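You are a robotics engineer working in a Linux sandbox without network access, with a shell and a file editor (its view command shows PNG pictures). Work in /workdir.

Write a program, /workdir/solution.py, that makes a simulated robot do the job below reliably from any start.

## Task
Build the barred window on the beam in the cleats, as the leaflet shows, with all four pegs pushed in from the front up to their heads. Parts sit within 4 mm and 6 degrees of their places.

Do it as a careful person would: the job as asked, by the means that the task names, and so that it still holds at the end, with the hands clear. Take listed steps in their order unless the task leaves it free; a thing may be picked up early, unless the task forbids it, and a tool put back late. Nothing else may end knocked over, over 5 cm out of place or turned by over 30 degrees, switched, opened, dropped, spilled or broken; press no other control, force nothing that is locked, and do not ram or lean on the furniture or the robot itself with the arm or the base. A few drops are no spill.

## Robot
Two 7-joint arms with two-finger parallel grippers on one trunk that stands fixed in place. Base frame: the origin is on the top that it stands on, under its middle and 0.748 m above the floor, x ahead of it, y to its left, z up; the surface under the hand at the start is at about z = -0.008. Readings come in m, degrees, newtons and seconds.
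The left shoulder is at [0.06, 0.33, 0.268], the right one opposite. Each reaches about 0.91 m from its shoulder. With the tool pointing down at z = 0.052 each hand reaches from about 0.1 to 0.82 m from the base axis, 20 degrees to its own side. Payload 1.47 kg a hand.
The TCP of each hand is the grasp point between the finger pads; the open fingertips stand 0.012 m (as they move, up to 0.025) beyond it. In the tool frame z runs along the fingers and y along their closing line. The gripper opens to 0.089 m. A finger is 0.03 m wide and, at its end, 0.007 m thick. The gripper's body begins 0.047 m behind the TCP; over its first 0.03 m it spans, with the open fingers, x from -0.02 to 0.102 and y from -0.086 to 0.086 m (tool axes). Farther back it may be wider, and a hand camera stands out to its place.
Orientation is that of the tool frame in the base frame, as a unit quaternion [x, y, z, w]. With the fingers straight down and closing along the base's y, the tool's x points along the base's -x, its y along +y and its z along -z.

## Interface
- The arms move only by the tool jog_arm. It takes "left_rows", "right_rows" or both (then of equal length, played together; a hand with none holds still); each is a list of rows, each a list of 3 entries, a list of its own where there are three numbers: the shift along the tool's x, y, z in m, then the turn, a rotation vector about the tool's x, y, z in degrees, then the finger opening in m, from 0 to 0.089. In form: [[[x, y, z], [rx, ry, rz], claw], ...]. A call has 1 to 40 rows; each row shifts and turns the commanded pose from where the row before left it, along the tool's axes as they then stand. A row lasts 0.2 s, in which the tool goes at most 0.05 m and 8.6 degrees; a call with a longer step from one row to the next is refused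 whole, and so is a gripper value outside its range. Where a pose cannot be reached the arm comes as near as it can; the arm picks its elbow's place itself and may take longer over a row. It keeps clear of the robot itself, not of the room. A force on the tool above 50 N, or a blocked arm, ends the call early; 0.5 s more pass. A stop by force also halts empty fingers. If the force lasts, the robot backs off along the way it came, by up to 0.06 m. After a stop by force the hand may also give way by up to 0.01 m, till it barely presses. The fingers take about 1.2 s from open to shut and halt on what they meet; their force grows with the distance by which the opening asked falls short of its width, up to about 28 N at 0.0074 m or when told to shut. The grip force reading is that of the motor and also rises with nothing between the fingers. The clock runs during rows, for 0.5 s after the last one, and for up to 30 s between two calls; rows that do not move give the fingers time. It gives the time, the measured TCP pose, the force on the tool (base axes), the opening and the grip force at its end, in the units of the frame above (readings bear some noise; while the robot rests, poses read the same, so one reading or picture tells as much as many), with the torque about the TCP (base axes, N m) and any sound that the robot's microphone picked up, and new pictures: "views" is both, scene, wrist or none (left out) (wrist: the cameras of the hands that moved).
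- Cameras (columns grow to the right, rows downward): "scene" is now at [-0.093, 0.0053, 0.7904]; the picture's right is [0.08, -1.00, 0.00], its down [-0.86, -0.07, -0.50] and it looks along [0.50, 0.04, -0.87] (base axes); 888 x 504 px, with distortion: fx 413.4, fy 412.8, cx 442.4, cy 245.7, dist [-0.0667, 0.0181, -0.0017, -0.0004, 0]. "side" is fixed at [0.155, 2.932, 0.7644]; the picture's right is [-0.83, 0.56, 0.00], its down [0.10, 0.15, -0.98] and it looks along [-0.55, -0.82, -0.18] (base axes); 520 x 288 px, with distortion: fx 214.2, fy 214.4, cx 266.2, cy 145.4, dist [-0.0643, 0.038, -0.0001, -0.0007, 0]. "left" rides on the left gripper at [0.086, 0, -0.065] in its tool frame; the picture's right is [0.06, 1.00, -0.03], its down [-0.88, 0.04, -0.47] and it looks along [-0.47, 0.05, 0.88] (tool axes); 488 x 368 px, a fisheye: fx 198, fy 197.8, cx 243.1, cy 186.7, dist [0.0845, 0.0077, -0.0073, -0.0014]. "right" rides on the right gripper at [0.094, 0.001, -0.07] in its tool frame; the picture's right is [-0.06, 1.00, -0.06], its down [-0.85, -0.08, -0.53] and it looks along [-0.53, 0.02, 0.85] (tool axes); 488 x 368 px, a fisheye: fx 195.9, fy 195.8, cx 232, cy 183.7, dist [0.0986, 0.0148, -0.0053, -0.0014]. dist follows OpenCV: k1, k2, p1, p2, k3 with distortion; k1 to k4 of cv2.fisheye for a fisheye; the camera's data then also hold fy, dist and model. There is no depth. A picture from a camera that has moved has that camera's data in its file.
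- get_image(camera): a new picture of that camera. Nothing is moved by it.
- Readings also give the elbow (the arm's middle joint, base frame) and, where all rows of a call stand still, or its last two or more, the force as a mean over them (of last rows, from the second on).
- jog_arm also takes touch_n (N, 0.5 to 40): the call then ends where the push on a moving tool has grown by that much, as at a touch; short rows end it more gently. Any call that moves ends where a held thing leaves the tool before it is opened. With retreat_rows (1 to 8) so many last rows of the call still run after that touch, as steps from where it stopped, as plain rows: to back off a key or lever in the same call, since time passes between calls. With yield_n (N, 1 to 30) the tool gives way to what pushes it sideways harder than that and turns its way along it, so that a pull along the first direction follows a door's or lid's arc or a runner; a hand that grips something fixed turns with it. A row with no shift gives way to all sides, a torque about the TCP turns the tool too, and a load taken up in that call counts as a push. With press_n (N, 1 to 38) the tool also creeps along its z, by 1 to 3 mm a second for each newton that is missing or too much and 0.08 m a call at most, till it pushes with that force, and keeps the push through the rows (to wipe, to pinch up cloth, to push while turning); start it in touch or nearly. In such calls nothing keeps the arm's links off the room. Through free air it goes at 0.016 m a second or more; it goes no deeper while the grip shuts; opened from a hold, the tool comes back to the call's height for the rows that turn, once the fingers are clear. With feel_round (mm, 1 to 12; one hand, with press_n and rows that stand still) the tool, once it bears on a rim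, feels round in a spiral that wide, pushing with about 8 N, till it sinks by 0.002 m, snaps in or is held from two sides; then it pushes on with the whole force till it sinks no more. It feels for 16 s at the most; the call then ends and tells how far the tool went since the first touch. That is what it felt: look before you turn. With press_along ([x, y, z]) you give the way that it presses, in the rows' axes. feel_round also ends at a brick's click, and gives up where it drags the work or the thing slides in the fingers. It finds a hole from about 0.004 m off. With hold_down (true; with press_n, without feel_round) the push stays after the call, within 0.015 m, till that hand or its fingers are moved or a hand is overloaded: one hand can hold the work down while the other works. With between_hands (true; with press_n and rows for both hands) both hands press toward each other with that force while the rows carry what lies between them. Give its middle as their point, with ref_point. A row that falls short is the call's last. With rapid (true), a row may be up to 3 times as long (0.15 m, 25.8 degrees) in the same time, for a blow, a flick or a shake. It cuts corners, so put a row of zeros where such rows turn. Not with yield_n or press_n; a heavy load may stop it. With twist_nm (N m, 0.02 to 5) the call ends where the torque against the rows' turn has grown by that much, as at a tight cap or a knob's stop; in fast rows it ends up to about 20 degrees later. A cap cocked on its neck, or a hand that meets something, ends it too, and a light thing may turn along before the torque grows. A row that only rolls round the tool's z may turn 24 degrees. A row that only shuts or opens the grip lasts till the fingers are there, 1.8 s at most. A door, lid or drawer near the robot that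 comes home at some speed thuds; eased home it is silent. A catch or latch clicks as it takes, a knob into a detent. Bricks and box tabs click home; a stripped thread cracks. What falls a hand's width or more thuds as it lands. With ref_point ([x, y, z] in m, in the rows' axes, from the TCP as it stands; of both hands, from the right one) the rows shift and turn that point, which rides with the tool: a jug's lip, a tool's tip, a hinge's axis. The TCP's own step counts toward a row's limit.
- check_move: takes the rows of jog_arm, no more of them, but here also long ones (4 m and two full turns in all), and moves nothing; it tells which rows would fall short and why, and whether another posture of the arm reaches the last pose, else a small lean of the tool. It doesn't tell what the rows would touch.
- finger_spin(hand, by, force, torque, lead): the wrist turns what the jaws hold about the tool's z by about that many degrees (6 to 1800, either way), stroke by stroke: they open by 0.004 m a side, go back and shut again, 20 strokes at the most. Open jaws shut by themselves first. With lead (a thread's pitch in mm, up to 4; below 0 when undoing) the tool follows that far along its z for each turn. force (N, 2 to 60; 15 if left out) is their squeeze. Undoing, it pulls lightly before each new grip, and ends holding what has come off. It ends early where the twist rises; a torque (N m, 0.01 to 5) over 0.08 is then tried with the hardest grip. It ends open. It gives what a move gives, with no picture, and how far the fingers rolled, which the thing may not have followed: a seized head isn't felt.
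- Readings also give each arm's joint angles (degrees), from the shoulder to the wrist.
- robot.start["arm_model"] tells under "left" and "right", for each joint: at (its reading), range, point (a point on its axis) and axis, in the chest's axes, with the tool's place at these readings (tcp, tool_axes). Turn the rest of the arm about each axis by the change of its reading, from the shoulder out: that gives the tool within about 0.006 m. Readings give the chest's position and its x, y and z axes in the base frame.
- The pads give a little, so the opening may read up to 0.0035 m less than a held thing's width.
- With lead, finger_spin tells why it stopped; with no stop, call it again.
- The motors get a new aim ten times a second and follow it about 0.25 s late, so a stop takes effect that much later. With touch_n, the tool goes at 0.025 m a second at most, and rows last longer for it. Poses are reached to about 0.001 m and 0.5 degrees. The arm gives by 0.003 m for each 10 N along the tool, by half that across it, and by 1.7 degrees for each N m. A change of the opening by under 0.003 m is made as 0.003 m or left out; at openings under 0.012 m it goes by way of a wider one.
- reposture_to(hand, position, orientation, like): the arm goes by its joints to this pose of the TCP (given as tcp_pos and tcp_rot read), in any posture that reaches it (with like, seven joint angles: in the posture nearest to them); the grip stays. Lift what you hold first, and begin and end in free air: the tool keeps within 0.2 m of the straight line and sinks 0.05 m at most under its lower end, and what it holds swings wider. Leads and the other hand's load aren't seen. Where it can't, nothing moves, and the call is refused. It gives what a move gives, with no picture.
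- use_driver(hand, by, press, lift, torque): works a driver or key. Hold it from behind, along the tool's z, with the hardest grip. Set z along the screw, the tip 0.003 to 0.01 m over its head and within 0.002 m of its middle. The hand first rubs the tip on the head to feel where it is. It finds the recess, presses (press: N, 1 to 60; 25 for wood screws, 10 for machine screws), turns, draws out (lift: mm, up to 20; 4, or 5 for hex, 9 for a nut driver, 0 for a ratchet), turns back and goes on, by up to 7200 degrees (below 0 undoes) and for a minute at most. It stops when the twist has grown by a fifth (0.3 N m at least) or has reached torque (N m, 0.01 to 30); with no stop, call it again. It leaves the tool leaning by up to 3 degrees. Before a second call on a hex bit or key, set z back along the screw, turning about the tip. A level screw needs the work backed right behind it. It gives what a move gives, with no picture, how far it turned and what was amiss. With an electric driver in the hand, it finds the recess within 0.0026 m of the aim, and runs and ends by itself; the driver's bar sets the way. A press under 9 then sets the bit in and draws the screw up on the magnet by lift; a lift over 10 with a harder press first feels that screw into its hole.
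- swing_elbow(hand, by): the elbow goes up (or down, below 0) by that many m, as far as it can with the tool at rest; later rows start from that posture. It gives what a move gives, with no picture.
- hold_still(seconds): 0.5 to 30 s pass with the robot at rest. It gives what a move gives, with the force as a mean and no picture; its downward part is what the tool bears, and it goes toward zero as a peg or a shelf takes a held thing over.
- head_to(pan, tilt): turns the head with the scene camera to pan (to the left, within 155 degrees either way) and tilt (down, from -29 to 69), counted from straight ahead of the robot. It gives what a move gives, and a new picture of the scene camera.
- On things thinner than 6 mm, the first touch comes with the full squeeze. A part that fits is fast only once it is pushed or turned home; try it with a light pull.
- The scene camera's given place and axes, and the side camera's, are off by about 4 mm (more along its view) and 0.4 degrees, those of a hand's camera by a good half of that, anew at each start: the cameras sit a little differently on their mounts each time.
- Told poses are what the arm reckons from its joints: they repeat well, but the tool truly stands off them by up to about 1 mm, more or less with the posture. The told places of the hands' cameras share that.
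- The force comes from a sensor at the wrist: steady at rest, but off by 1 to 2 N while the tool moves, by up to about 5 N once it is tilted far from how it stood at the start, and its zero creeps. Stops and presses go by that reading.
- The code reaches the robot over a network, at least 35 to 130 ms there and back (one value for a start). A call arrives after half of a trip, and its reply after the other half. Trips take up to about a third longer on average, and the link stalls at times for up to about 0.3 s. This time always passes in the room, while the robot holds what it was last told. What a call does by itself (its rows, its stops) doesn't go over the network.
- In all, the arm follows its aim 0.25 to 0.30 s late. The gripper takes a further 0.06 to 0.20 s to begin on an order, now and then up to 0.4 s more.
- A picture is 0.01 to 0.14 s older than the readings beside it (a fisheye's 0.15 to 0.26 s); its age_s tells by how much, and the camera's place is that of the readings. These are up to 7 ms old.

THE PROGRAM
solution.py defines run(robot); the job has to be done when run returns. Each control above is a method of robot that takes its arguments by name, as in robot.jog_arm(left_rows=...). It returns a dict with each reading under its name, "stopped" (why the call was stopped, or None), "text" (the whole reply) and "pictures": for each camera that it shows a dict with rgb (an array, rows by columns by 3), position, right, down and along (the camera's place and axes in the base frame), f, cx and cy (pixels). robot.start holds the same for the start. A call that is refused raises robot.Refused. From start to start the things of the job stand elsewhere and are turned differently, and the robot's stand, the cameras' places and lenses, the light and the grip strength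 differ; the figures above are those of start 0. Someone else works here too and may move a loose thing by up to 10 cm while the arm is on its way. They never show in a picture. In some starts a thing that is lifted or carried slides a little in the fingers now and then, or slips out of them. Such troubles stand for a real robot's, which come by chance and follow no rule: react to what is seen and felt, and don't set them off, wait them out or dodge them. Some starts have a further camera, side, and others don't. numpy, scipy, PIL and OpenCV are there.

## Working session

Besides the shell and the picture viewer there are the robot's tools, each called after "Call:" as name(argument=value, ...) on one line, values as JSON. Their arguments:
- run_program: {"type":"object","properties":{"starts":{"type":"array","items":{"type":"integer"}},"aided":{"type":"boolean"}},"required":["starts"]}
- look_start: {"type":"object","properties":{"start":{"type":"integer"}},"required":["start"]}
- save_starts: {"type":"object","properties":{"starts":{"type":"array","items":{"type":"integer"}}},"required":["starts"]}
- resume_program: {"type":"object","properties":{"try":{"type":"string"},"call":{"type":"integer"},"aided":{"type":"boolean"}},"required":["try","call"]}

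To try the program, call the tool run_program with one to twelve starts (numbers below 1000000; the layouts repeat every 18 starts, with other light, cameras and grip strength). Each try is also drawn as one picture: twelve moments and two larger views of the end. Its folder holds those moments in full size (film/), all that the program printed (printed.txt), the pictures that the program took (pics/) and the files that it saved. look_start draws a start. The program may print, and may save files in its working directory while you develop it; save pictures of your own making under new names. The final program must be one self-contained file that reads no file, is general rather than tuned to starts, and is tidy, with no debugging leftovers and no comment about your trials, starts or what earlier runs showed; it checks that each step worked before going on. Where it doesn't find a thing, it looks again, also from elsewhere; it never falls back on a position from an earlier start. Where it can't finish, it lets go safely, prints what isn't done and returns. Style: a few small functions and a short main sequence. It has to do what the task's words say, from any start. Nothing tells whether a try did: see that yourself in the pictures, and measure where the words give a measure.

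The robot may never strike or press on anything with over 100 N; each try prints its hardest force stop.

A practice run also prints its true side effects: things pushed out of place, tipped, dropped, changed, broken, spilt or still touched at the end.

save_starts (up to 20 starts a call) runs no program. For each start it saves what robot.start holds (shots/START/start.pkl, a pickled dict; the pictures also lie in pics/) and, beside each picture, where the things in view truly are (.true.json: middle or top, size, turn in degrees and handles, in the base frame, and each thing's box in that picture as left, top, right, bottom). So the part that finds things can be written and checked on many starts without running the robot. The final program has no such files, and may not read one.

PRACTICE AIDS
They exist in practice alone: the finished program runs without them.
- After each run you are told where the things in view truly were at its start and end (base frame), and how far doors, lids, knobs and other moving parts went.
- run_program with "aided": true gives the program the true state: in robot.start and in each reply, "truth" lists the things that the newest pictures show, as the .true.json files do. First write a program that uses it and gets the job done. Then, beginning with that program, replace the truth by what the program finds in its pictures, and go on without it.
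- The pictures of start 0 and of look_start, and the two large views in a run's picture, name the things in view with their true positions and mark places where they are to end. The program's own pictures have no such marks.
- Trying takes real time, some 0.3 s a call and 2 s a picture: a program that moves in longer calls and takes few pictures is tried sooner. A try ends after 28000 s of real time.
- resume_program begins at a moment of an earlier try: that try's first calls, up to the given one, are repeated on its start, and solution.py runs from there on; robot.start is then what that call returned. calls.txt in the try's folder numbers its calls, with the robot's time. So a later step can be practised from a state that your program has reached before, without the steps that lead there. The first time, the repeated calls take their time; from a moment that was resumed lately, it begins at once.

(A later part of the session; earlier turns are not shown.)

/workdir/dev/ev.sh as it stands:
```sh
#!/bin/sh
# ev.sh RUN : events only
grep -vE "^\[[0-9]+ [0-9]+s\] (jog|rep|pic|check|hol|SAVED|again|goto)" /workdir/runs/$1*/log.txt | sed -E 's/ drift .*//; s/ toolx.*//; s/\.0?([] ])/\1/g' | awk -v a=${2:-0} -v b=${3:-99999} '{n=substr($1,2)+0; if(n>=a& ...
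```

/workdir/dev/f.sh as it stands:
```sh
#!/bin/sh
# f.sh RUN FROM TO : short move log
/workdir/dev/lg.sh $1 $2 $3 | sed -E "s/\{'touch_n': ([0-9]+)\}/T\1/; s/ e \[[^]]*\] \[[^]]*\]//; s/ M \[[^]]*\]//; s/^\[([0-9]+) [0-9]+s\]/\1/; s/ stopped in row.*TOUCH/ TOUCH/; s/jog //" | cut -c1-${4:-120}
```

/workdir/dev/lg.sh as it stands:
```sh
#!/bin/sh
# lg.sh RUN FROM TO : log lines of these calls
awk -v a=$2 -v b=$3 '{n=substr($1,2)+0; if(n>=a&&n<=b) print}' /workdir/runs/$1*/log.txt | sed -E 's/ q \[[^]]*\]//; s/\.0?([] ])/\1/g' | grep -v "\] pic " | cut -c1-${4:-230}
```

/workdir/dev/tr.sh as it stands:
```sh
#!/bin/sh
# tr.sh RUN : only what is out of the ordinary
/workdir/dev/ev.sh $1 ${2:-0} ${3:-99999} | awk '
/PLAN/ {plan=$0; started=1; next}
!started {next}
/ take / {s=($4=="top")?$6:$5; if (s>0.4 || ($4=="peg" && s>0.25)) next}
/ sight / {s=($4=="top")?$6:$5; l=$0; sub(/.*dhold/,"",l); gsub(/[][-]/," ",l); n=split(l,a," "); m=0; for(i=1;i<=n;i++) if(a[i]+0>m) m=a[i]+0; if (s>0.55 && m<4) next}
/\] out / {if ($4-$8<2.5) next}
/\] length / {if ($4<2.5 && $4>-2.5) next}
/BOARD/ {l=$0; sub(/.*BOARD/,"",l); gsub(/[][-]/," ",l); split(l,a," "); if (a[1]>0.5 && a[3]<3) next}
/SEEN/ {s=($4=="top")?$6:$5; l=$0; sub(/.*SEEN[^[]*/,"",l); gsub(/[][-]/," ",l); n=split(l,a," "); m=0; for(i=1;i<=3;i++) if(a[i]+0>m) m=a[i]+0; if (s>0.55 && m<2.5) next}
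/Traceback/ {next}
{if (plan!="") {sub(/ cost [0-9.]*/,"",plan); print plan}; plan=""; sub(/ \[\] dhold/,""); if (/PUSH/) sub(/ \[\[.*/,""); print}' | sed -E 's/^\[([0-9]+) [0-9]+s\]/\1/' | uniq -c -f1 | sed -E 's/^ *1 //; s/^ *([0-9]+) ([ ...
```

Call:
run_program(starts=[112,117,104,105,106,107,109,115,116,110,103,101])

```text
start 112: the program ran to its end; ended at 2257 s after 1420 calls; force stops 0; side effects: win peg3 is still touched; picture: runs/036_start112/film.png
truly, at the start (base frame, m): teak window post middle [0.369, -0.144, 0.1], turned 141.0 degrees; teak window post middle [0.403, -0.265, 0.019], turned 101.0 degrees; grey window bar middle [0.304, 0.475, 0.096], turned -36.0 degrees; grey window bar middle [0.364, 0.467, 0.096], turned 44.0 degrees; grey window bar middle [0.424, 0.458, 0.096], turned 57.0 degrees; grey window bar middle [0.294, 0.41, 0.096], turned 47.0 degrees; grey window bar middle [0.355, 0.402, 0.096], turned 176.0 degrees; grey window bar middle [0.415, 0.393, 0.096], turned 103.0 degrees; black bar collar middle [0.236, -0.091, 0.023], turned 63.0 degrees; black bar collar middle [0.2, 0.004, 0.023], turned -71.0 degrees; black tie strap middle [0.487, 0.236, 0.018], turned -94.0 degrees; black bar collar middle [0.169, -0.229, 0.023], turned -145.0 degrees; black bar collar middle [0.047, -0.208, 0.014], turned 71.0 degrees; black tie strap middle [0.446, -0.054, 0.018], turned 88.0 degrees; teak top beam middle [0.4, 0.109, 0.021], turned 80.0 degrees; bamboo peg middle [0.255, 0.212, 0.01], turned -87.0 degrees
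truly, at the end (base frame, m): teak window post middle [0.337, 0.262, 0.11], turned -98.0 degrees; teak window post middle [0.293, -0.044, 0.11], turned 82.0 degrees; grey window bar middle [0.329, 0.209, 0.109], turned -143.0 degrees; grey window bar middle [0.318, 0.129, 0.109], turned -25.0 degrees; grey window bar middle [0.324, 0.169, 0.109], turned 40.0 degrees; grey window bar middle [0.312, 0.089, 0.109], turned 45.0 degrees; grey window bar middle [0.3, 0.009, 0.109], turned 116.0 degrees; grey window bar middle [0.306, 0.049, 0.109], turned 100.0 degrees; black bar collar middle [0.3, 0.009, 0.107], turned -5.0 degrees; black bar collar middle [0.33, 0.209, 0.06], turned -34.0 degrees; black tie strap middle [0.314, 0.109, 0.13], turned -98.0 degrees; black bar collar middle [0.3, 0.009, 0.06], turned -88.0 degrees; black bar collar middle [0.329, 0.209, 0.107], turned 11.0 degrees; black tie strap middle [0.315, 0.109, 0.084], turned 82.0 degrees; teak top beam middle [0.315, 0.109, 0.199], turned 82.0 degrees; bamboo peg middle [0.329, 0.263, 0.025], turned -98.0 degrees
globals().get("LIMIT", 700): raise RuntimeError("no progress")
                                                                             ^^^^^^^^^^^^^^^^^^^^^^^^^^^^^^^^^
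RuntimeError: no progress

built 16 calls 1416 robot 2257s real 4407s cpu 477s

start 117: the program ran to its end; ended at 2004 s after 1311 calls; force stops 0; side effects: none; picture: runs/036_start117/film.png
truly, at the start (base frame, m): teak window post middle [0.555, -0.537, 0.112], turned -37.0 degrees; teak window post middle [0.565, -0.628, 0.112], turned -97.0 degrees; grey window bar middle [0.196, 0.119, 0.107], turned 175.0 degrees; grey window bar middle [0.259, 0.134, 0.107], turned 56.0 degrees; grey window bar middle [0.322, 0.149, 0.107], turned 144.0 degrees; grey window bar middle [0.212, 0.051, 0.107], turned -96.0 degrees; grey window bar middle [0.275, 0.066, 0.107], turned -93.0 degrees; grey window bar middle [0.338, 0.081, 0.107], turned -24.0 degrees; black bar collar middle [0.303, -0.434, 0.029], turned 107.0 degrees; black bar collar middle [0.326, -0.378, 0.029], turned 1.0 degrees; black tie strap middle [0.47, -0.048, 0.024], turned -58.0 degrees; black bar collar middle [0.386, -0.636, 0.029], turned 8.0 degrees; black bar collar middle [0.325, -0.632, 0.029], turned 42.0 degrees; black tie strap middle [0.545, -0.348, 0.024], turned -72.0 degrees; teak top beam middle [0.441, -0.221, 0.027], turned 106.0 degrees; bamboo peg middle [0.246, -0.18, 0.015], turned -36.0 degrees
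truly, at the end (base frame, m): teak window post middle [0.312, -0.079, 0.122], turned 103.0 degrees; teak window post middle [0.386, -0.399, 0.122], turned -77.0 degrees; grey window bar middle [0.324, -0.135, 0.121], turned -142.0 degrees; grey window bar middle [0.344, -0.218, 0.121], turned -32.0 degrees; grey window bar middle [0.334, -0.177, 0.121], turned 160.0 degrees; grey window bar middle [0.363, -0.302, 0.121], turned -92.0 degrees; grey window bar middle [0.373, -0.343, 0.121], turned -144.0 degrees; grey window bar middle [0.354, -0.26, 0.121], turned -33.0 degrees; black bar collar middle [0.325, -0.135, 0.069], turned 122.0 degrees; black bar collar middle [0.374, -0.343, 0.119], turned 8.0 degrees; black tie strap middle [0.349, -0.24, 0.094], turned -77.0 degrees; black bar collar middle [0.325, -0.135, 0.119], turned 59.0 degrees; black bar collar middle [0.374, -0.344, 0.069], turned 88.0 degrees; black tie strap middle [0.35, -0.239, 0.144], turned -77.0 degrees; teak top beam middle [0.349, -0.239, 0.216], turned 103.0 degrees; bamboo peg middle [0.302, -0.081, 0.212], turned -77.0 degrees
built 19 calls 1308 robot 2004s real 4507s cpu 344s

start 104: the program ran to its end; ended at 2480 s after 1613 calls; force stops 0; side effects: none; picture: runs/036_start104/film.png
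truly, at the start (base frame, m): teak window post middle [0.329, -0.147, 0.051], turned 82.0 degrees; teak window post middle [0.425, -0.252, 0.049], turned 125.0 degrees; grey window bar middle [0.185, 0.448, 0.093], turned 128.0 degrees; grey window bar middle [0.245, 0.456, 0.093], turned -55.0 degrees; grey window bar middle [0.304, 0.463, 0.093], turned -1.0 degrees; grey window bar middle [0.193, 0.383, 0.093], turned 40.0 degrees; grey window bar middle [0.253, 0.391, 0.093], turned -75.0 degrees; grey window bar middle [0.313, 0.399, 0.093], turned -89.0 degrees; black bar collar middle [0.27, -0.159, 0.02], turned -172.0 degrees; black bar collar middle [0.176, -0.081, 0.012], turned 103.0 degrees; black tie strap middle [0.422, 0.268, 0.016], turned -85.0 degrees; black bar collar middle [0.238, -0.349, 0.012], turned -109.0 degrees; black bar collar middle [0.343, -0.292, 0.02], turned 79.0 degrees; black tie strap middle [0.462, -0.027, 0.016], turned 84.0 degrees; teak top beam middle [0.383, 0.103, 0.018], turned 96.0 degrees; bamboo peg middle [0.209, 0.179, 0.007], turned -113.0 degrees
truly, at the end (base frame, m): teak window post middle [0.313, -0.051, 0.107], turned -83.0 degrees; teak window post middle [0.275, 0.253, 0.107], turned -83.0 degrees; grey window bar middle [0.286, 0.16, 0.106], turned 159.0 degrees; grey window bar middle [0.296, 0.081, 0.106], turned -118.0 degrees; grey window bar middle [0.291, 0.121, 0.106], turned -13.0 degrees; grey window bar middle [0.281, 0.2, 0.106], turned 113.0 degrees; grey window bar middle [0.307, 0.002, 0.106], turned -125.0 degrees; grey window bar middle [0.302, 0.042, 0.106], turned -93.0 degrees; black bar collar middle [0.281, 0.2, 0.104], turned -88.0 degrees; black bar collar middle [0.282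, 0.2, 0.057], turned 176.0 degrees; black tie strap middle [0.294, 0.1, 0.127], turned -82.0 degrees; black bar collar middle [0.307, 0.002, 0.104], turned 57.0 degrees; black bar collar middle [0.307, 0.002, 0.057], turned 59.0 degrees; black tie strap middle [0.295, 0.1, 0.081], turned 97.0 degrees; teak top beam middle [0.294, 0.101, 0.195], turned 97.0 degrees; bamboo peg middle [0.266, 0.252, 0.191], turned -83.0 degrees
built 19 calls 1613 robot 2480s real 5266s cpu 586s

start 105: the program ran to its end; ended at 2171 s after 1450 calls; force stops 0; side effects: pressed on wall right with the arm or base; picture: runs/036_start105/film.png
truly, at the start (base frame, m): teak window post middle [0.407, -0.192, 0.099], turned 80.0 degrees; teak window post middle [0.294, -0.484, 0.009], turned -109.0 degrees; grey window bar middle [0.346, 0.414, 0.095], turned 10.0 degrees; grey window bar middle [0.406, 0.404, 0.095], turned 56.0 degrees; grey window bar middle [0.467, 0.393, 0.095], turned 158.0 degrees; grey window bar middle [0.335, 0.349, 0.095], turned 148.0 degrees; grey window bar middle [0.395, 0.339, 0.095], turned -8.0 degrees; grey window bar middle [0.456, 0.328, 0.095], turned -105.0 degrees; black bar collar middle [0.233, -0.181, 0.021], turned -80.0 degrees; black bar collar middle [0.142, -0.105, 0.013], turned 15.0 degrees; black tie strap middle [0.519, 0.161, 0.016], turned 86.0 degrees; black bar collar middle [0.187, -0.368, 0.013], turned -171.0 degrees; black bar collar middle [0.248, -0.396, 0.001], turned 169.0 degrees; black tie strap middle [0.477, -0.13, 0.016], turned 79.0 degrees; teak top beam middle [0.427, 0.038, 0.019], turned 85.0 degrees; bamboo peg middle [0.289, 0.144, 0.008], turned -119.0 degrees
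truly, at the end (base frame, m): teak window post middle [0.374, 0.198, 0.109], turned 80.0 degrees; teak window post middle [0.322, -0.109, 0.109], turned -100.0 degrees; grey window bar middle [0.366, 0.145, 0.108], turned -85.0 degrees; grey window bar middle [0.351, 0.064, 0.108], turned -24.0 degrees; grey window bar middle [0.358, 0.105, 0.108], turned 147.0 degrees; grey window bar middle [0.345, 0.025, 0.108], turned 151.0 degrees; grey window bar middle [0.331, -0.056, 0.108], turned -55.0 degrees; grey window bar middle [0.338, -0.015, 0.108], turned -108.0 degrees; black bar collar middle [0.332, -0.056, 0.059], turned -25.0 degrees; black bar collar middle [0.366, 0.145, 0.059], turned 93.0 degrees; black tie strap middle [0.349, 0.044, 0.13], turned 80.0 degrees; black bar collar middle [0.366, 0.144, 0.106], turned -158.0 degrees; black bar collar middle [0.332, -0.056, 0.106], turned -92.0 degrees; black tie strap middle [0.349, 0.044, 0.082], turned 80.0 degrees; teak top beam middle [0.348, 0.044, 0.199], turned 80.0 degrees; bamboo peg middle [0.366, 0.2, 0.023], turned -100.0 degrees
built 19 calls 1445 robot 2171s real 4461s cpu 288s

start 106: the program ran to its end; ended at 2182 s after 1496 calls; force stops 0; side effects: none; picture: runs/036_start106/film.png
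truly, at the start (base frame, m): teak window post middle [0.446, -0.672, 0.109], turned 124.0 degrees; teak window post middle [0.565, -0.624, 0.109], turned 65.0 degrees; grey window bar middle [0.189, 0.033, 0.104], turned 175.0 degrees; grey window bar middle [0.251, 0.047, 0.104], turned -36.0 degrees; grey window bar middle [0.312, 0.061, 0.104], turned 0.0 degrees; grey window bar middle [0.204, -0.034, 0.104], turned -9.0 degrees; grey window bar middle [0.266, -0.02, 0.104], turned -117.0 degrees; grey window bar middle [0.328, -0.006, 0.104], turned 93.0 degrees; black bar collar middle [0.309, -0.586, 0.028], turned 85.0 degrees; black bar collar middle [0.094, -0.443, 0.019], turned -104.0 degrees; black tie strap middle [0.455, -0.137, 0.023], turned -77.0 degrees; black bar collar middle [0.36, -0.711, 0.028], turned 169.0 degrees; black bar collar middle [0.236, -0.766, 0.019], turned 174.0 degrees; black tie strap middle [0.526, -0.436, 0.023], turned -96.0 degrees; teak top beam middle [0.427, -0.297, 0.026], turned 100.0 degrees; bamboo peg middle [0.241, -0.248, 0.014], turned -138.0 degrees
truly, at the end (base frame, m): teak window post middle [0.301, -0.162, 0.118], turned -77.0 degrees; teak window post middle [0.372, -0.476, 0.118], turned 103.0 degrees; grey window bar middle [0.323, -0.258, 0.117], turned -139.0 degrees; grey window bar middle [0.332, -0.299, 0.117], turned -140.0 degrees; grey window bar middle [0.313, -0.217, 0.117], turned 26.0 degrees; grey window bar middle [0.351, -0.38, 0.117], turned -6.0 degrees; grey window bar middle [0.36, -0.421, 0.117], turned -156.0 degrees; grey window bar middle [0.341, -0.339, 0.117], turned 88.0 degrees; black bar collar middle [0.314, -0.217, 0.067], turned 139.0 degrees; black bar collar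 middle [0.361, -0.421, 0.116], turned -29.0 degrees; black tie strap middle [0.338, -0.319, 0.091], turned -77.0 degrees; black bar collar middle [0.361, -0.421, 0.067], turned 157.0 degrees; black bar collar middle [0.314, -0.217, 0.116], turned 179.0 degrees; black tie strap middle [0.337, -0.319, 0.14], turned -77.0 degrees; teak top beam middle [0.337, -0.319, 0.211], turned 103.0 degrees; bamboo peg middle [0.292, -0.164, 0.03], turned -77.0 degrees
built 19 calls 1491 robot 2182s real 4922s cpu 345s

start 107: the program ran to its end; ended at 2855 s after 1704 calls; force stops 0; side effects: none; picture: runs/036_start107/film.png
truly, at the start (base frame, m): teak window post middle [0.412, -0.175, 0.024], turned 81.0 degrees; teak window post middle [0.273, -0.296, 0.022], turned -19.0 degrees; grey window bar middle [0.29, 0.606, 0.1], turned -106.0 degrees; grey window bar middle [0.351, 0.601, 0.1], turned 83.0 degrees; grey window bar middle [0.411, 0.597, 0.1], turned -96.0 degrees; grey window bar middle [0.285, 0.541, 0.1], turned -84.0 degrees; grey window bar middle [0.346, 0.536, 0.1], turned 50.0 degrees; grey window bar middle [0.406, 0.531, 0.1], turned 66.0 degrees; black bar collar middle [0.121, 0.069, 0.019], turned 102.0 degrees; black bar collar middle [0.058, 0.227, 0.019], turned -43.0 degrees; black tie strap middle [0.492, 0.375, 0.023], turned -74.0 degrees; black bar collar middle [0.148, -0.13, 0.019], turned -34.0 degrees; black bar collar middle [0.266, -0.129, 0.028], turned -78.0 degrees; black tie strap middle [0.465, 0.09, 0.023], turned 82.0 degrees; teak top beam middle [0.4, 0.24, 0.026], turned 90.0 degrees; bamboo peg middle [0.26, 0.329, 0.015], turned -126.0 degrees
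truly, at the end (base frame, m): teak window post middle [0.337, 0.397, 0.114], turned 86.0 degrees; teak window post middle [0.314, 0.09, 0.114], turned 86.0 degrees; grey window bar middle [0.33, 0.303, 0.113], turned -117.0 degrees; grey window bar middle [0.324, 0.223, 0.114], turned -10.0 degrees; grey window bar middle [0.327, 0.263, 0.113], turned 161.0 degrees; grey window bar middle [0.32, 0.183, 0.113], turned -81.0 degrees; grey window bar middle [0.333, 0.344, 0.113], turned 161.0 degrees; grey window bar middle [0.318, 0.143, 0.114], turned 41.0 degrees; black bar collar middle [0.319, 0.143, 0.112], turned 2.0 degrees; black bar collar middle [0.333, 0.344, 0.112], turned 28.0 degrees; black tie strap middle [0.326, 0.243, 0.135], turned -94.0 degrees; black bar collar middle [0.318, 0.143, 0.065], turned 36.0 degrees; black bar collar middle [0.334, 0.344, 0.065], turned 14.0 degrees; black tie strap middle [0.325, 0.244, 0.088], turned 86.0 degrees; teak top beam middle [0.326, 0.243, 0.203], turned 86.0 degrees; bamboo peg middle [0.329, 0.398, 0.03], turned -94.0 degrees
built 19 calls 1703 robot 2855s real 5494s cpu 749s

start 109: the program ran to its end; ended at 1890 s after 1459 calls; force stops 0; side effects: none; picture: runs/036_start109/film.png
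truly, at the start (base frame, m): teak window post middle [0.471, -0.131, 0.022], turned -158.0 degrees; teak window post middle [0.347, -0.284, 0.013], turned -72.0 degrees; grey window bar middle [0.209, 0.535, 0.1], turned 138.0 degrees; grey window bar middle [0.271, 0.536, 0.1], turned 149.0 degrees; grey window bar middle [0.334, 0.537, 0.1], turned -171.0 degrees; grey window bar middle [0.21, 0.468, 0.1], turned 156.0 degrees; grey window bar middle [0.272, 0.469, 0.1], turned -47.0 degrees; grey window bar middle [0.335, 0.47, 0.1], turned 96.0 degrees; black bar collar middle [0.198, -0.049, 0.025], turned 160.0 degrees; black bar collar middle [0.082, -0.033, 0.017], turned 142.0 degrees; black tie strap middle [0.435, 0.317, 0.021], turned 87.0 degrees; black bar collar middle [0.179, -0.242, 0.025], turned 72.0 degrees; black bar collar middle [0.265, -0.187, 0.025], turned 132.0 degrees; black tie strap middle [0.441, 0.024, 0.021], turned -90.0 degrees; teak top beam middle [0.375, 0.17, 0.023], turned 86.0 degrees; bamboo peg middle [0.202, 0.255, 0.012], turned -102.0 degrees
truly, at the end (base frame, m): teak window post middle [0.256, -0.011, 0.144], turned -90.0 degrees; teak window post middle [0.275, 0.453, 0.073], turned -94.0 degrees; grey window bar middle [0.255, 0.25, 0.143], turned 136.0 degrees; grey window bar middle [0.257, 0.168, 0.143], turned 50.0 degrees; grey window bar middle [0.255, 0.21, 0.143], turned -165.0 degrees; grey window bar middle [0.255, 0.127, 0.143], turned 165.0 degrees; grey window bar middle [0.256, 0.044, 0.143], turned -105.0 degrees; grey window bar middle [0.256, 0.085, 0.143], turned 105.0 degrees; black bar collar middle [0.254, 0.25, 0.093], turned 97.0 degrees; black bar collar middle [0.255, 0.044, 0.141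], turned -68.0 degrees; black tie strap middle [0.256, 0.146, 0.165], turned 90.0 degrees; black bar collar middle [0.254, 0.249, 0.141], turned 166.0 degrees; black bar collar middle [0.256, 0.043, 0.093], turned 120.0 degrees; black tie strap middle [0.255, 0.147, 0.117], turned -90.0 degrees; teak top beam middle [0.255, 0.147, 0.253], turned -90.0 degrees; bamboo peg middle [0.202, 0.254, 0.012], turned -102.0 degrees
globals().get("LIMIT", 700): raise RuntimeError("no progress")
                                                                             ^^^^^^^^^^^^^^^^^^^^^^^^^^^^^^^^^
RuntimeError: no progress

built 14 calls 1458 robot 1890s real 4821s cpu 274s

start 115: the program ran to its end; ended at 2043 s after 1303 calls; force stops 0; side effects: none; picture: runs/036_start115/film.png
truly, at the start (base frame, m): teak window post middle [0.391, -0.614, 0.022], turned 84.0 degrees; teak window post middle [0.131, -0.591, 0.02], turned 52.0 degrees; grey window bar middle [0.277, 0.222, 0.104], turned -73.0 degrees; grey window bar middle [0.339, 0.215, 0.104], turned -30.0 degrees; grey window bar middle [0.402, 0.209, 0.104], turned 23.0 degrees; grey window bar middle [0.27, 0.154, 0.104], turned 104.0 degrees; grey window bar middle [0.332, 0.148, 0.104], turned 176.0 degrees; grey window bar middle [0.395, 0.141, 0.104], turned -151.0 degrees; black bar collar middle [0.216, -0.357, 0.028], turned -83.0 degrees; black bar collar middle [0.227, -0.32, 0.028], turned -89.0 degrees; black tie strap middle [0.472, -0.023, 0.023], turned -85.0 degrees; black bar collar middle [0.173, -0.543, 0.028], turned -35.0 degrees; black bar collar middle [0.222, -0.548, 0.028], turned 19.0 degrees; black tie strap middle [0.441, -0.323, 0.023], turned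 -95.0 degrees; teak top beam middle [0.396, -0.17, 0.026], turned 87.0 degrees; bamboo peg middle [0.238, -0.071, 0.015], turned -160.0 degrees
truly, at the end (base frame, m): teak window post middle [0.32, 0.002, 0.118], turned 84.0 degrees; teak window post middle [0.287, -0.316, 0.118], turned 84.0 degrees; grey window bar middle [0.31, -0.094, 0.117], turned -56.0 degrees; grey window bar middle [0.306, -0.136, 0.117], turned -77.0 degrees; grey window bar middle [0.315, -0.053, 0.117], turned -21.0 degrees; grey window bar middle [0.297, -0.219, 0.117], turned 101.0 degrees; grey window bar middle [0.293, -0.261, 0.117], turned -140.0 degrees; grey window bar middle [0.301, -0.177, 0.117], turned -147.0 degrees; black bar collar middle [0.316, -0.053, 0.115], turned -107.0 degrees; black bar collar middle [0.294, -0.261, 0.115], turned -113.0 degrees; black tie strap middle [0.305, -0.157, 0.091], turned -96.0 degrees; black bar collar middle [0.294, -0.26, 0.067], turned 8.0 degrees; black bar collar middle [0.316, -0.053, 0.067], turned -19.0 degrees; black tie strap middle [0.305, -0.157, 0.14], turned -96.0 degrees; teak top beam middle [0.304, -0.157, 0.21], turned 84.0 degrees; bamboo peg middle [0.278, -0.315, 0.03], turned -96.0 degrees
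built 19 calls 1300 robot 2043s real 4660s cpu 435s

start 116: the program ran to its end; ended at 1984 s after 1205 calls; force stops 0; side effects: none; picture: runs/036_start116/film.png
truly, at the start (base frame, m): teak window post middle [0.373, -0.156, 0.062], turned 99.0 degrees; teak window post middle [0.354, -0.213, 0.111], turned 18.0 degrees; grey window bar middle [0.279, 0.592, 0.107], turned 37.0 degrees; grey window bar middle [0.343, 0.591, 0.107], turned -171.0 degrees; grey window bar middle [0.407, 0.589, 0.107], turned 10.0 degrees; grey window bar middle [0.277, 0.523, 0.107], turned 69.0 degrees; grey window bar middle [0.341, 0.522, 0.107], turned -157.0 degrees; grey window bar middle [0.405, 0.52, 0.107], turned 67.0 degrees; black bar collar middle [0.227, -0.001, 0.03], turned 89.0 degrees; black tie strap middle [0.503, 0.357, 0.025], turned -82.0 degrees; black bar collar middle [0.244, -0.127, 0.03], turned -129.0 degrees; black bar collar middle [0.21, -0.197, 0.03], turned -80.0 degrees; black tie strap middle [0.495, 0.056, 0.025], turned 95.0 degrees; teak top beam middle [0.431, 0.216, 0.028], turned 88.0 degrees; bamboo peg middle [0.254, 0.307, 0.016], turned -72.0 degrees; bamboo peg middle [0.26, 0.248, 0.016], turned -65.0 degrees
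truly, at the end (base frame, m): teak window post middle [0.34, 0.474, 0.069], turned -91.0 degrees; teak window post middle [0.329, 0.049, 0.121], turned 89.0 degrees; black tie strap middle [0.334, 0.212, 0.143], turned -92.0 degrees; black tie strap middle [0.334, 0.212, 0.094], turned 89.0 degrees; teak top beam middle [0.333, 0.211, 0.214], turned 89.0 degrees; teak bottom beam middle [0.333, 0.211, 0.028], turned -91.0 degrees; window job board middle [0.373, 0.211, 0.026], turned -91.0 degrees; brush job board middle [0.295, 0.503, -0.187], turned -91.0 degrees; small red shutter frame middle [0.281, 0.413, -0.313], turned -91.0 degrees; shutter job board middle [0.318, 0.412, -0.331], turned -91.0 degrees
globals().get("LIMIT", 700): raise RuntimeError("no progress")
                                                                             ^^^^^^^^^^^^^^^^^^^^^^^^^^^^^^^^^
RuntimeError: no progress

built 15 calls 1202 robot 1984s real 3710s cpu 437s

start 110: the program ran to its end; ended at 2300 s after 1491 calls; force stops 0; side effects: none; picture: runs/036_start110/film.png
truly, at the start (base frame, m): teak window post middle [0.631, -0.383, 0.017], turned -165.0 degrees; teak window post middle [0.368, -0.624, 0.015], turned 102.0 degrees; grey window bar middle [0.213, 0.168, 0.094], turned 120.0 degrees; grey window bar middle [0.271, 0.183, 0.094], turned -12.0 degrees; grey window bar middle [0.329, 0.198, 0.094], turned -158.0 degrees; grey window bar middle [0.229, 0.105, 0.094], turned -68.0 degrees; grey window bar middle [0.287, 0.12, 0.094], turned -99.0 degrees; grey window bar middle [0.346, 0.135, 0.094], turned 156.0 degrees; black bar collar middle [0.236, -0.386, 0.014], turned -61.0 degrees; black bar collar middle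 [0.369, -0.395, 0.022], turned -76.0 degrees; black tie strap middle [0.476, 0.012, 0.018], turned -84.0 degrees; black bar collar middle [0.409, -0.548, 0.022], turned -127.0 degrees; black bar collar middle [0.459, -0.512, 0.022], turned 158.0 degrees; black tie strap middle [0.541, -0.26, 0.018], turned 105.0 degrees; teak top beam middle [0.442, -0.131, 0.02], turned 103.0 degrees; bamboo peg middle [0.272, -0.091, 0.009], turned -88.0 degrees
truly, at the end (base frame, m): teak window post middle [0.325, -0.014, 0.108], turned 105.0 degrees; teak window post middle [0.401, -0.31, 0.108], turned 104.0 degrees; grey window bar middle [0.348, -0.104, 0.107], turned 149.0 degrees; grey window bar middle [0.358, -0.143, 0.107], turned -81.0 degrees; grey window bar middle [0.368, -0.181, 0.107], turned 113.0 degrees; grey window bar middle [0.378, -0.22, 0.107], turned -22.0 degrees; grey window bar middle [0.388, -0.258, 0.107], turned -61.0 degrees; grey window bar middle [0.338, -0.065, 0.107], turned -53.0 degrees; black bar collar middle [0.388, -0.258, 0.059], turned -57.0 degrees; black bar collar middle [0.339, -0.065, 0.059], turned -39.0 degrees; black tie strap middle [0.363, -0.162, 0.082], turned -76.0 degrees; black bar collar middle [0.339, -0.065, 0.105], turned 19.0 degrees; black bar collar middle [0.388, -0.258, 0.105], turned -7.0 degrees; black tie strap middle [0.364, -0.161, 0.129], turned 104.0 degrees; teak top beam middle [0.363, -0.162, 0.196], turned 105.0 degrees; bamboo peg middle [0.317, -0.016, 0.192], turned -76.0 degrees
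built 19 calls 1490 robot 2300s real 4765s cpu 376s

start 103: the program ran to its end; ended at 1660 s after 1177 calls; force stops 0; side effects: none; picture: runs/036_start103/film.png
truly, at the start (base frame, m): teak window post middle [0.378, -0.187, 0.1], turned 20.0 degrees; teak window post middle [0.419, -0.308, 0.1], turned -53.0 degrees; grey window bar middle [0.316, 0.427, 0.095], turned -161.0 degrees; grey window bar middle [0.377, 0.421, 0.095], turned -30.0 degrees; grey window bar middle [0.438, 0.414, 0.095], turned 152.0 degrees; grey window bar middle [0.309, 0.361, 0.095], turned -140.0 degrees; grey window bar middle [0.37, 0.355, 0.095], turned 148.0 degrees; grey window bar middle [0.431, 0.349, 0.095], turned 51.0 degrees; black bar collar middle [0.112, -0.12, 0.013], turned -4.0 degrees; black bar collar middle [0.214, -0.106, 0.021], turned -131.0 degrees; black tie strap middle [0.508, 0.184, 0.016], turned 86.0 degrees; black bar collar middle [0.229, -0.331, 0.021], turned -146.0 degrees; black bar collar middle [0.287, -0.275, 0.021], turned 80.0 degrees; black tie strap middle [0.481, -0.101, 0.016], turned -98.0 degrees; teak top beam middle [0.417, 0.061, 0.019], turned 87.0 degrees; bamboo peg middle [0.278, 0.156, 0.008], turned -93.0 degrees
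truly, at the end (base frame, m): teak window post middle [0.357, 0.213, 0.109], turned 84.0 degrees; teak window post middle [0.324, -0.097, 0.109], turned -96.0 degrees; grey window bar middle [0.347, 0.119, 0.108], turned -171.0 degrees; grey window bar middle [0.343, 0.079, 0.108], turned -110.0 degrees; grey window bar middle [0.351, 0.16, 0.108], turned 129.0 degrees; grey window bar middle [0.334, -0.002, 0.108], turned -141.0 degrees; grey window bar middle [0.33, -0.043, 0.108], turned 99.0 degrees; grey window bar middle [0.338, 0.038, 0.108], turned 48.0 degrees; black bar collar middle [0.331, -0.043, 0.059], turned 42.0 degrees; black bar collar middle [0.352, 0.159, 0.059], turned -57.0 degrees; black tie strap middle [0.341, 0.058, 0.13], turned 84.0 degrees; black bar collar middle [0.331, -0.043, 0.106], turned -172.0 degrees; black bar collar middle [0.352, 0.159, 0.106], turned 72.0 degrees; black tie strap middle [0.341, 0.058, 0.083], turned -96.0 degrees; teak top beam middle [0.341, 0.058, 0.199], turned 84.0 degrees; bamboo peg middle [0.348, 0.214, 0.023], turned -96.0 degrees
built 19 calls 1177 robot 1660s real 4012s cpu 192s

start 101: the program ran to its end; ended at 1985 s after 1286 calls; force stops 0; side effects: none; picture: runs/036_start101/film.png
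truly, at the start (base frame, m): teak window post middle [0.499, -0.549, 0.112], turned 105.0 degrees; teak window post middle [0.557, -0.794, 0.024], turned -150.0 degrees; grey window bar middle [0.215, 0.102, 0.107], turned -148.0 degrees; grey window bar middle [0.278, 0.115, 0.107], turned -23.0 degrees; grey window bar middle [0.342, 0.128, 0.107], turned 158.0 degrees; grey window bar middle [0.229, 0.034, 0.107], turned 146.0 degrees; grey window bar middle [0.293, 0.047, 0.107], turned -28.0 degrees; grey window bar middle [0.356, 0.06, 0.107], turned 152.0 degrees; black bar collar middle [0.34, -0.457, 0.03], turned -20.0 degrees; black bar collar middle [0.199, -0.476, 0.021], turned 52.0 degrees; black tie strap middle [0.487, -0.078, 0.025], turned 105.0 degrees; black bar collar middle [0.364, -0.676, 0.03], turned 157.0 degrees; black bar collar middle [0.398, -0.664, 0.03], turned -138.0 degrees; black tie strap middle [0.554, -0.378, 0.025], turned -86.0 degrees; teak top beam middle [0.446, -0.232, 0.028], turned 99.0 degrees; bamboo peg middle [0.273, -0.193, 0.016], turned -29.0 degrees
truly, at the end (base frame, m): teak window post middle [0.325, -0.099, 0.122], turned 102.0 degrees; teak window post middle [0.393, -0.419, 0.122], turned -78.0 degrees; grey window bar middle [0.355, -0.238, 0.121], turned 43.0 degrees; grey window bar middle [0.346, -0.196, 0.121], turned 170.0 degrees; grey window bar middle [0.372, -0.322, 0.121], turned 147.0 degrees; grey window bar middle [0.381, -0.363, 0.121], turned -72.0 degrees; grey window bar middle [0.363, -0.28, 0.121], turned 150.0 degrees; black bar collar middle [0.382, -0.363, 0.119], turned 18.0 degrees; black bar collar middle [0.337, -0.154, 0.069], turned 42.0 degrees; black tie strap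 middle [0.36, -0.259, 0.094], turned 102.0 degrees; black bar collar middle [0.338, -0.154, 0.119], turned -171.0 degrees; black bar collar middle [0.381, -0.364, 0.069], turned -77.0 degrees; black tie strap middle [0.359, -0.258, 0.144], turned -78.0 degrees; teak top beam middle [0.359, -0.259, 0.216], turned 102.0 degrees; bamboo peg middle [0.316, -0.1, 0.031], turned -78.0 degrees; bamboo peg middle [0.383, -0.421, 0.032], turned -79.0 degrees
built 19 calls 1285 robot 1984s real 4538s cpu 289s
```

```bash
cd /workdir; for s in 109 116; do echo == $s; dev/ev.sh 036_start$s 0 175 | grep -v "locate [^p]\|locate peg" | cut -c1-100;  dev/tr.sh 036_start$s 176 | grep -v locate | head -32; done
```

```text
== 109
[41 44s] locate post 0.8 [0.813 -0.582 -0 0.3 0.19 0.017]
[41 44s] locate post 0.77 [0.018 1 0.001 0.451 0.063 0.008]
[75 95s] PLAN post right cost 2.2 from [0.452 0.063 0.008] to [-0.159 0 0.111] tilts 30 60
[84 136s] take post 0.76 [-0.5 0.2 -0.2] 0.1
[95 162s] sight post 0.77 [] dhold [-0.1 0.4 -0.1] [0.4 0 0.1]
[98 164s] sight post 0.78 [] dhold [0.2 0 -0.2] [0.2 -0.2 -0]
[117 183s] out 0.7 of 29 goal 0 15
[128 200s] SEEN post 0.8 [-0.4 -0.5 0] [0 0.1 0.1]
[128 200s] PLAN post left cost 2.2 from [0.3 0.19 0.017] to [0.159 0 0.111] tilts 30 60
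[140 216s] take post 0.86 [-0.1 -0.3 0.1] 0.1
[153 238s] sight post 0.86 [] dhold [-0.2 -0.1 -0.9] [1 -0.1 0.3]
[156 240s] sight post 0.8 [] dhold [0.7 0 0.1] [0.1 -0 0.1]
347 PLAN bar left from [-.366 -.001 .093] to [-.021 0 .111] tilts 1 0
371 length 2.9
375 sight bar .73 [6.3 .3 -.5] [.1 -2.7 -0]
434 PLAN bar left from [-.371 -.063 .096] to [-.103 0 .111] tilts 0 0
464 sight bar .46 [-1.8 -.1 2.1] [-1.7 .1 -0]
488 out 19.8 of 20 goal 0 7
505 sight bar .48 [0 -.4 -.2] [-.6 -.2 0]
599 PLAN strap right from [.145 .162 .016] to [0 0 .084] tilts 1 0
648 out 121.1 of 122 goal 54 9
816 PLAN top beam right from [.549 .177 .01] to [-0 0 .202] tilts 0 0
870 out 17.2 of 29 goal 0 15
917 out 14.3 of 29 goal 0 16
933 sight top beam .69 [-.8 -.4 12.3] [.2 1.3 .1]
962 out 47.6 of 29 goal 0 17
983 sight top beam .75 [1.7 -.2 -1.5] [.3 -4.1 0]
987 sight top beam .79 [1 -.8 -1.1] [.1 -5.3 -0]
1006 sight top beam .81 [1.8 -.4 -1.4] [.1 -4.6 .1]
1010 sight top beam .79 [1.7 -.4 -1.7] [-.2 -5.1 .1]
1010 TROUBLE a top beam would not go in
1018 TROUBLE the arm was stopped on its way
1053 PLAN top beam right from [.539 .135 .01] to [-0 0 .202] tilts 0 0
1077 sight top beam .77 [1.2 0 -1.6] [.3 -4 -.1]
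1102 out 14.3 of 29 goal 0 15
1142 out 9.4 of 29 goal 0 16
1157 sight top beam .78 [3.2 -.2 -1.3] [.2 -4.7 0]
1184 out 20 of 29 goal 0 17
1226 out 20.2 of 29 goal 0 18
1274 out 9.9 of 29 goal 0 19
1275 TROUBLE a top beam would not go in
1313 PLAN top beam right from [.548 .096 .01] to [-0 0 .202] tilts 15 15
1369 out 13.6 of 29 goal 0 15
1378 TROUBLE the arm was stopped on its way
== 116
[47 55s] locate post 0.75 [0 0.001 1 0.424 0.031 0.103]
[47 55s] locate post 0.74 [-0.196 0.895 0.401 0.367 0.049 0.054]
[84 115s] PLAN post left cost 0.5 from [0.368 0.049 0.054] to [-0.163 -0 0.113] tilts 37 30
[96 158s] take post 0.73 [0.7 1.2 -0] 0.0
[106 181s] sight post 0.74 [] dhold [-1.5 0 0.2] [-0 0.8 0.1]
[109 183s] sight post 0.66 [] dhold [1.3 0.3 -0.6] [-0.7 -0.6 -0.8]
[137 209s] out 1.2 of 30 goal 0 15
[148 220s] SEEN post 0.85 [0 -0.4 0.5] [0.1 -0.1 -0.7]
[148 220s] PLAN post left cost 0.1 from [0.424 0.031 0.103] to [0.163 0 0.113] tilts 0 0
[157 234s] take post 0.84 [0.9 0.4 -0.4] 0.1
[168 264s] sight post 0.83 [] dhold [0.4 -0 -1.5] [0 0.2 0.6]
[171 266s] sight post 0.84 [] dhold [0.1 0 0.2] [-0 -0.1 0]
750 PLAN top beam right from [.533 .125 .011] to [0 0 .207] tilts 0 0
814 out 15.1 of 30 goal 0 15
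843 PLAN peg right from [-.086 -.104 .007] to [.521 .19 -.001] tilts 11 12
850 NOWAY right [80 43 -2 90 -12 41 68] [.03 .016]
850 TROUBLE there is no free way
850 PLAN peg left from [-.024 -.096 .007] to [-.163 -.033 .024] tilts 50 52
866 TROUBLE the fingers missed a peg
973 PLAN peg left from [-.024 -.096 .008] to [-.163 -.033 .024] tilts 49 52
991 TROUBLE the fingers missed a peg
1072 NOWAY right [153 -31 11 160 8 86 1] [.03 .03]
1085 TROUBLE the arm was stopped on its way
1165 NOWAY right [152 -26 3 164 14 79 13] [.03 .03]
1175 NOWAY right [149 -25 -16 161 5 76 -162] [.03 .028]
```

View /workdir/runs/036_start109/film.png

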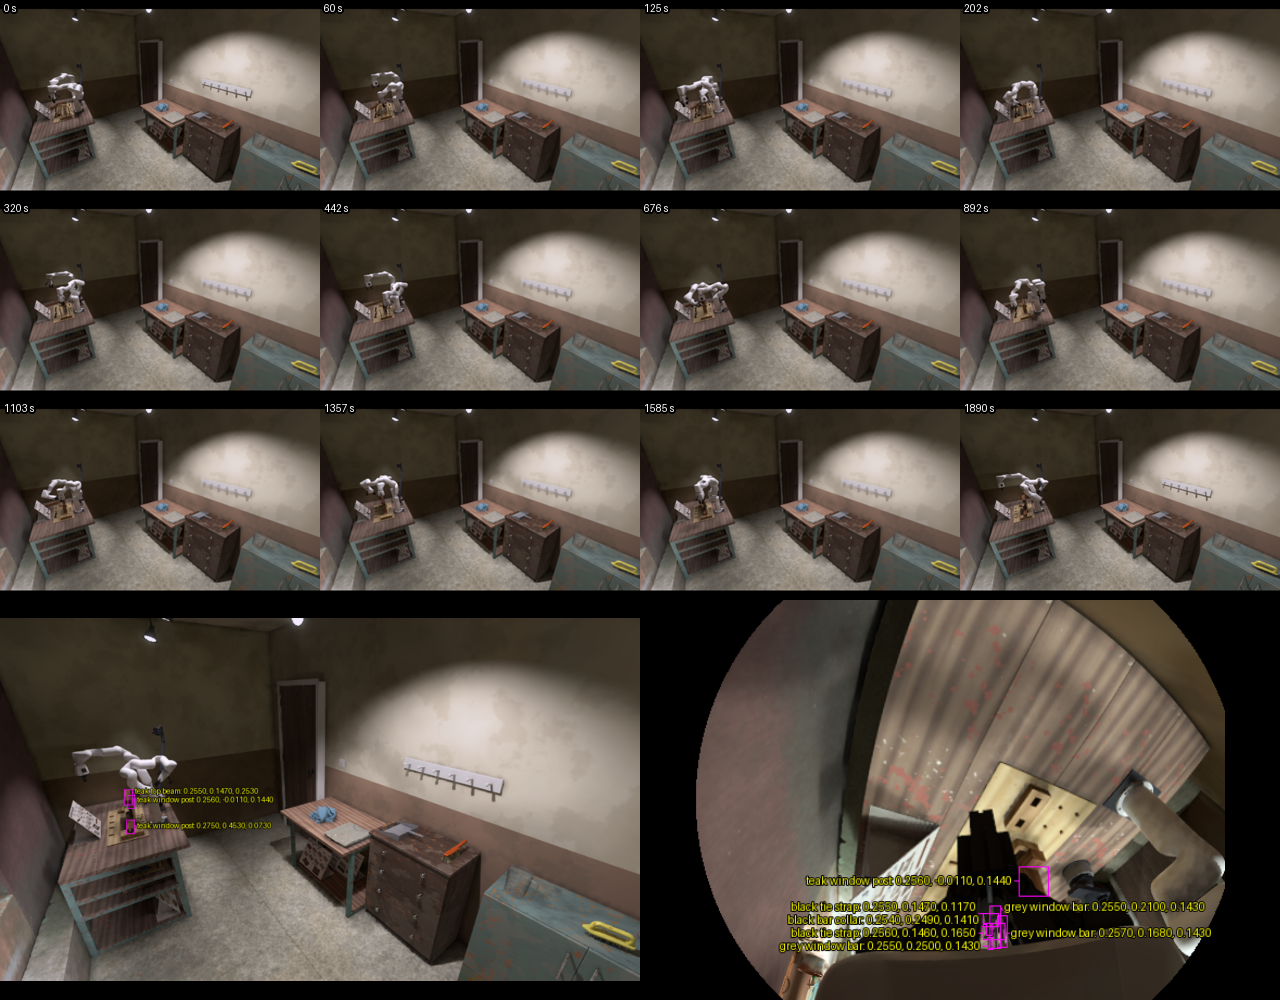

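```bash
cd /workdir && ls runs/036_start109 | grep -E "^[vc]_0[789]" | tr '\n' ' '; ls runs/036_start116 | grep -E "^[vclt]_(0[789]|1)" | tr '\n' ' '; echo; grep -E "sight|SEEN" runs/036_start109/log.txt | awk '{n=substr($1,2)+0; if(n>=800&&n<=940) print}' | cut -c1-260; dev/f.sh 036_start109 840 880 110
```

```text
c_0728.pkl c_0770.pkl c_0816.pkl v_0707.pkl v_0710.pkl v_0750.pkl v_0753.pkl v_0756.pkl v_0792.pkl v_0795.pkl v_0798.pkl v_0844.pkl v_0847.pkl v_0885.pkl v_0888.pkl v_0933.pkl v_0937.pkl v_0940.pkl v_0979.pkl v_0983.pkl v_0987.pkl c_0711.pkl c_0750.pkl c_0843.pkl l_0973.pkl l_1196.pkl t_0717.pkl t_0762.pkl t_0862.pkl t_0987.pkl v_0730.pkl v_0733.pkl v_0778.pkl v_0781.pkl v_0830.pkl v_0833.pkl 
[816 1187s] SEEN strap 0.76 [0.5 -1.7 0.3] [-0.1 0. 0.2]
[844 1221s] sight top beam 0.85 [] dhold [2. -0.1 -1.5] [0.2 0. 0.] drift [[-0. -0.8 -0.1] [-0.3 1.1 -0.6] [0.8 -0.8 0.7] [-1.5 0.7 -0.9] [-1.2 0.2 -0.3] [-0.6 -0.9 0.] [-1. -0.1 0.2] [-0.6 -1. 0.4]]
[847 1224s] sight top beam 0.81 [] dhold [-0.5 0.1 -0.1] [0.1 0. -0.1] drift [[0.2 -1.3 -0.2] [-0.1 -0.9 -0.] [-0.5 0.9 -0.5] [-1. 1.4 -0.6] [-0.4 -0.7 -0.] [-1.3 0.1 -0.] [-0.7 1.1 0.] [-0.7 0.2 0.3]]
[885 1261s] sight top beam 0.78 [] dhold [-0.1 0.6 -0.7] [0.4 2. 0.1] drift [[-0.7 -1.2 0.6] [0.6 0.4 0.3] [-0. -0.2 0.1] [-1.2 0.9 -0.8] [-1.7 1.3 -0.6] [-0.4 0.4 -0.2] [-0.6 0.3 0.] [-0.5 -0.4 0.3]]
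[888 1264s] sight top beam 0.8 [] dhold [-0.2 -0.3 0.] [0.2 0.1 -0.] drift [[-0.6 -1.5 0.5] [1.1 -0.9 1.1] [-1.1 1.5 -1.1] [-0.4 0.5 -0.4] [-0.4 -0.2 -0.1] [-0.3 0.2 -0.1] [-0.7 1.1 -0.1] [-2.1 3. 0.6]]
[933 1307s] sight top beam 0.69 [] dhold [-0.8 -0.4 12.3] [0.2 1.3 0.1] drift [[-0.9 -3.5 1.1] [0.7 -1.6 0.9] [-0.4 1.9 -0.5] [1.5 -0.3 0.7] [0.5 -1.9 0.3] [-0.4 -0.4 0.1] [-1.1 -2.1 0.6] [-1.3 -2.1 1.]]
[937 1311s] sight top beam 0.84 [] dhold [-0.1 0.4 -2.4] [-0.2 0.3 -0.1] drift [[-1.9 -3.1 1.9] [-3. 2.6 -3.5] [0.8 -0.4 0.6] [0.3 -0.1 0.2] [-1.1 -0.4 -0.2] [-2.1 0.4 0.1] [-2. 1.1 0.5] [-2.1 -0.1 1.2]]
[940 1313s] sight top beam 0.85 [] dhold [-2.1 0.4 0.1] [-0.2 0.5 0.] drift [[-0.8 -2.7 1.] [-0.7 -0.6 -0.7] [-0.5 2.3 -0.6] [-1.3 0.4 -0.6] [-2.7 1.1 -0.7] [-2.3 -0.3 0.2] [-3.1 -0.1 1.] [-4.2 -0.1 2.2]]
840 rep left 0 p [-63 103.1 372.1] t37 F [0.5 0.3 -1.5] w 32.8
842 left 3 p [-63.7 103.6 372] t37 F [0.5 0.6 -1.6] w 32.8
844 sight top beam 0.85 [] dhold [2 -0.1 -1.5] [0.2 0 0] drift [[-0 -0.8 -0.1] [-0.3 1.1 -0.6] [0.8 -0.8 0.7] 
845 right 3 p [1.6 0 249.7] t0 F [0.8 0.4 -4.3] w 48.1
847 sight top beam 0.81 [] dhold [-0.5 0.1 -0.1] [0.1 0 -0.1] drift [[0.2 -1.3 -0.2] [-0.1 -0.9 -0] [-0.5 0.9 
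848 right 3 p [0.6 -0.2 249.8] t0 F [0.7 0.4 -4.1] w 48.1
849 right 19 T3 p [0.4 -0.4 233.3] t0 F [1.3 0.4 -2.8] w 48.1 TOUCH
850 right 1 T40 p [0.6 -0.3 232.8] t0 F [1.2 -0.1 0.7] w 48.1
851 right 1 T40 p [0.8 0 231.1] t1 F [1.6 -0.6 3.8] w 48.1
852 right 1 T40 p [0.7 -0.1 231] t1 F [3 -0.5 7.5] w 48.1
853 right 1 T40 p [1 -0.4 231] t1 F [1.8 0.2 8.7] w 48.1
854 right 1 T40 p [1.3 -0.4 230.9] t1 F [0.9 -0.4 10] w 48.1
855 right 1 T40 p [1.3 -0.5 230.9] t1 F [1.9 0.1 10.1] w 48.1
856 right 1 T40 p [2.4 -0 230.5] t1 F [0.1 -0.7 5.6] w 48.1
857 right 1 T40 p [4.2 -1.5 230.5] t1 F [-0.2 1.2 1.6] w 48.1
858 right 1 T40 p [3 -3 230.6] t1 F [1 1.6 1] w 48.1
859 right 1 T40 p [1.7 -2.2 230.6] t0 F [3.4 0.6 0.5] w 48.1
860 right 1 T40 p [1.4 1.5 231.1] t0 F [1.6 -0.5 -6.3] w 48.1
861 right 1 T40 p [4.7 1.3 230.9] t0 F [-0.2 -0.5 -3.5] w 48.1
862 right 1 T40 p [5.3 -2.5 230.5] t0 F [0.2 1.7 -2.2] w 48.1
863 right 1 T40 p [2.1 -4.2 230.5] t0 F [2.4 2.2 -0.4] w 48.1
864 right 1 T40 p [0.6 -1.6 230.9] t0 F [5.7 0.1 -0] w 48.1
865 right 1 T40 p [0.5 -1.2 230.9] t0 F [6.2 -0.1 5] w 48.1
866 right 1 T40 p [0.6 -0.1 230.8] t0 F [9.4 -0.7 8.6] w 48.1
867 right 1 T40 p [0.6 0.4 230.8] t0 F [6.9 -1.1 9] w 48.1
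868 right 1 T40 p [1.8 -0.1 230.2] t0 F [4 -0.3 8.4] w 48.1
869 right 1 T40 p [2 -0.5 230.2] t1 F [1.1 0.6 9] w 48.1
870 right 2 T40 p [2 0 230.3] t0 F [1.7 0.2 -3.6] w 48.1
870 out 17.2 of 29 goal 0 15
871 right 3 p [0.8 0.9 250.5] t0 F [0.9 1 -4.5] w 48.1
871 goto left 0 0 177 299
873 left 1 p [-63.7 103.6 372] t37 F [0.2 0.7 -1.4] w 32.8
874 rep left 0 p [-698.6 -114.4 363.8] t0 F [0.6 0.5 -1.4] w 32.8
876 left 3 p [-697.8 -112.9 364.1] t0 F [0.5 0.4 -1.9] w 32.8
878 right 7 p [1.7 0.6 273.6] t0 F [1.1 0.7 -4.4] w 48.1
878 goto left 0.5 0.7 1140 457
880 left 1 p [-697.8 -113.2 364] t0 F [0.5 0.6 -2.1] w 32.8
```

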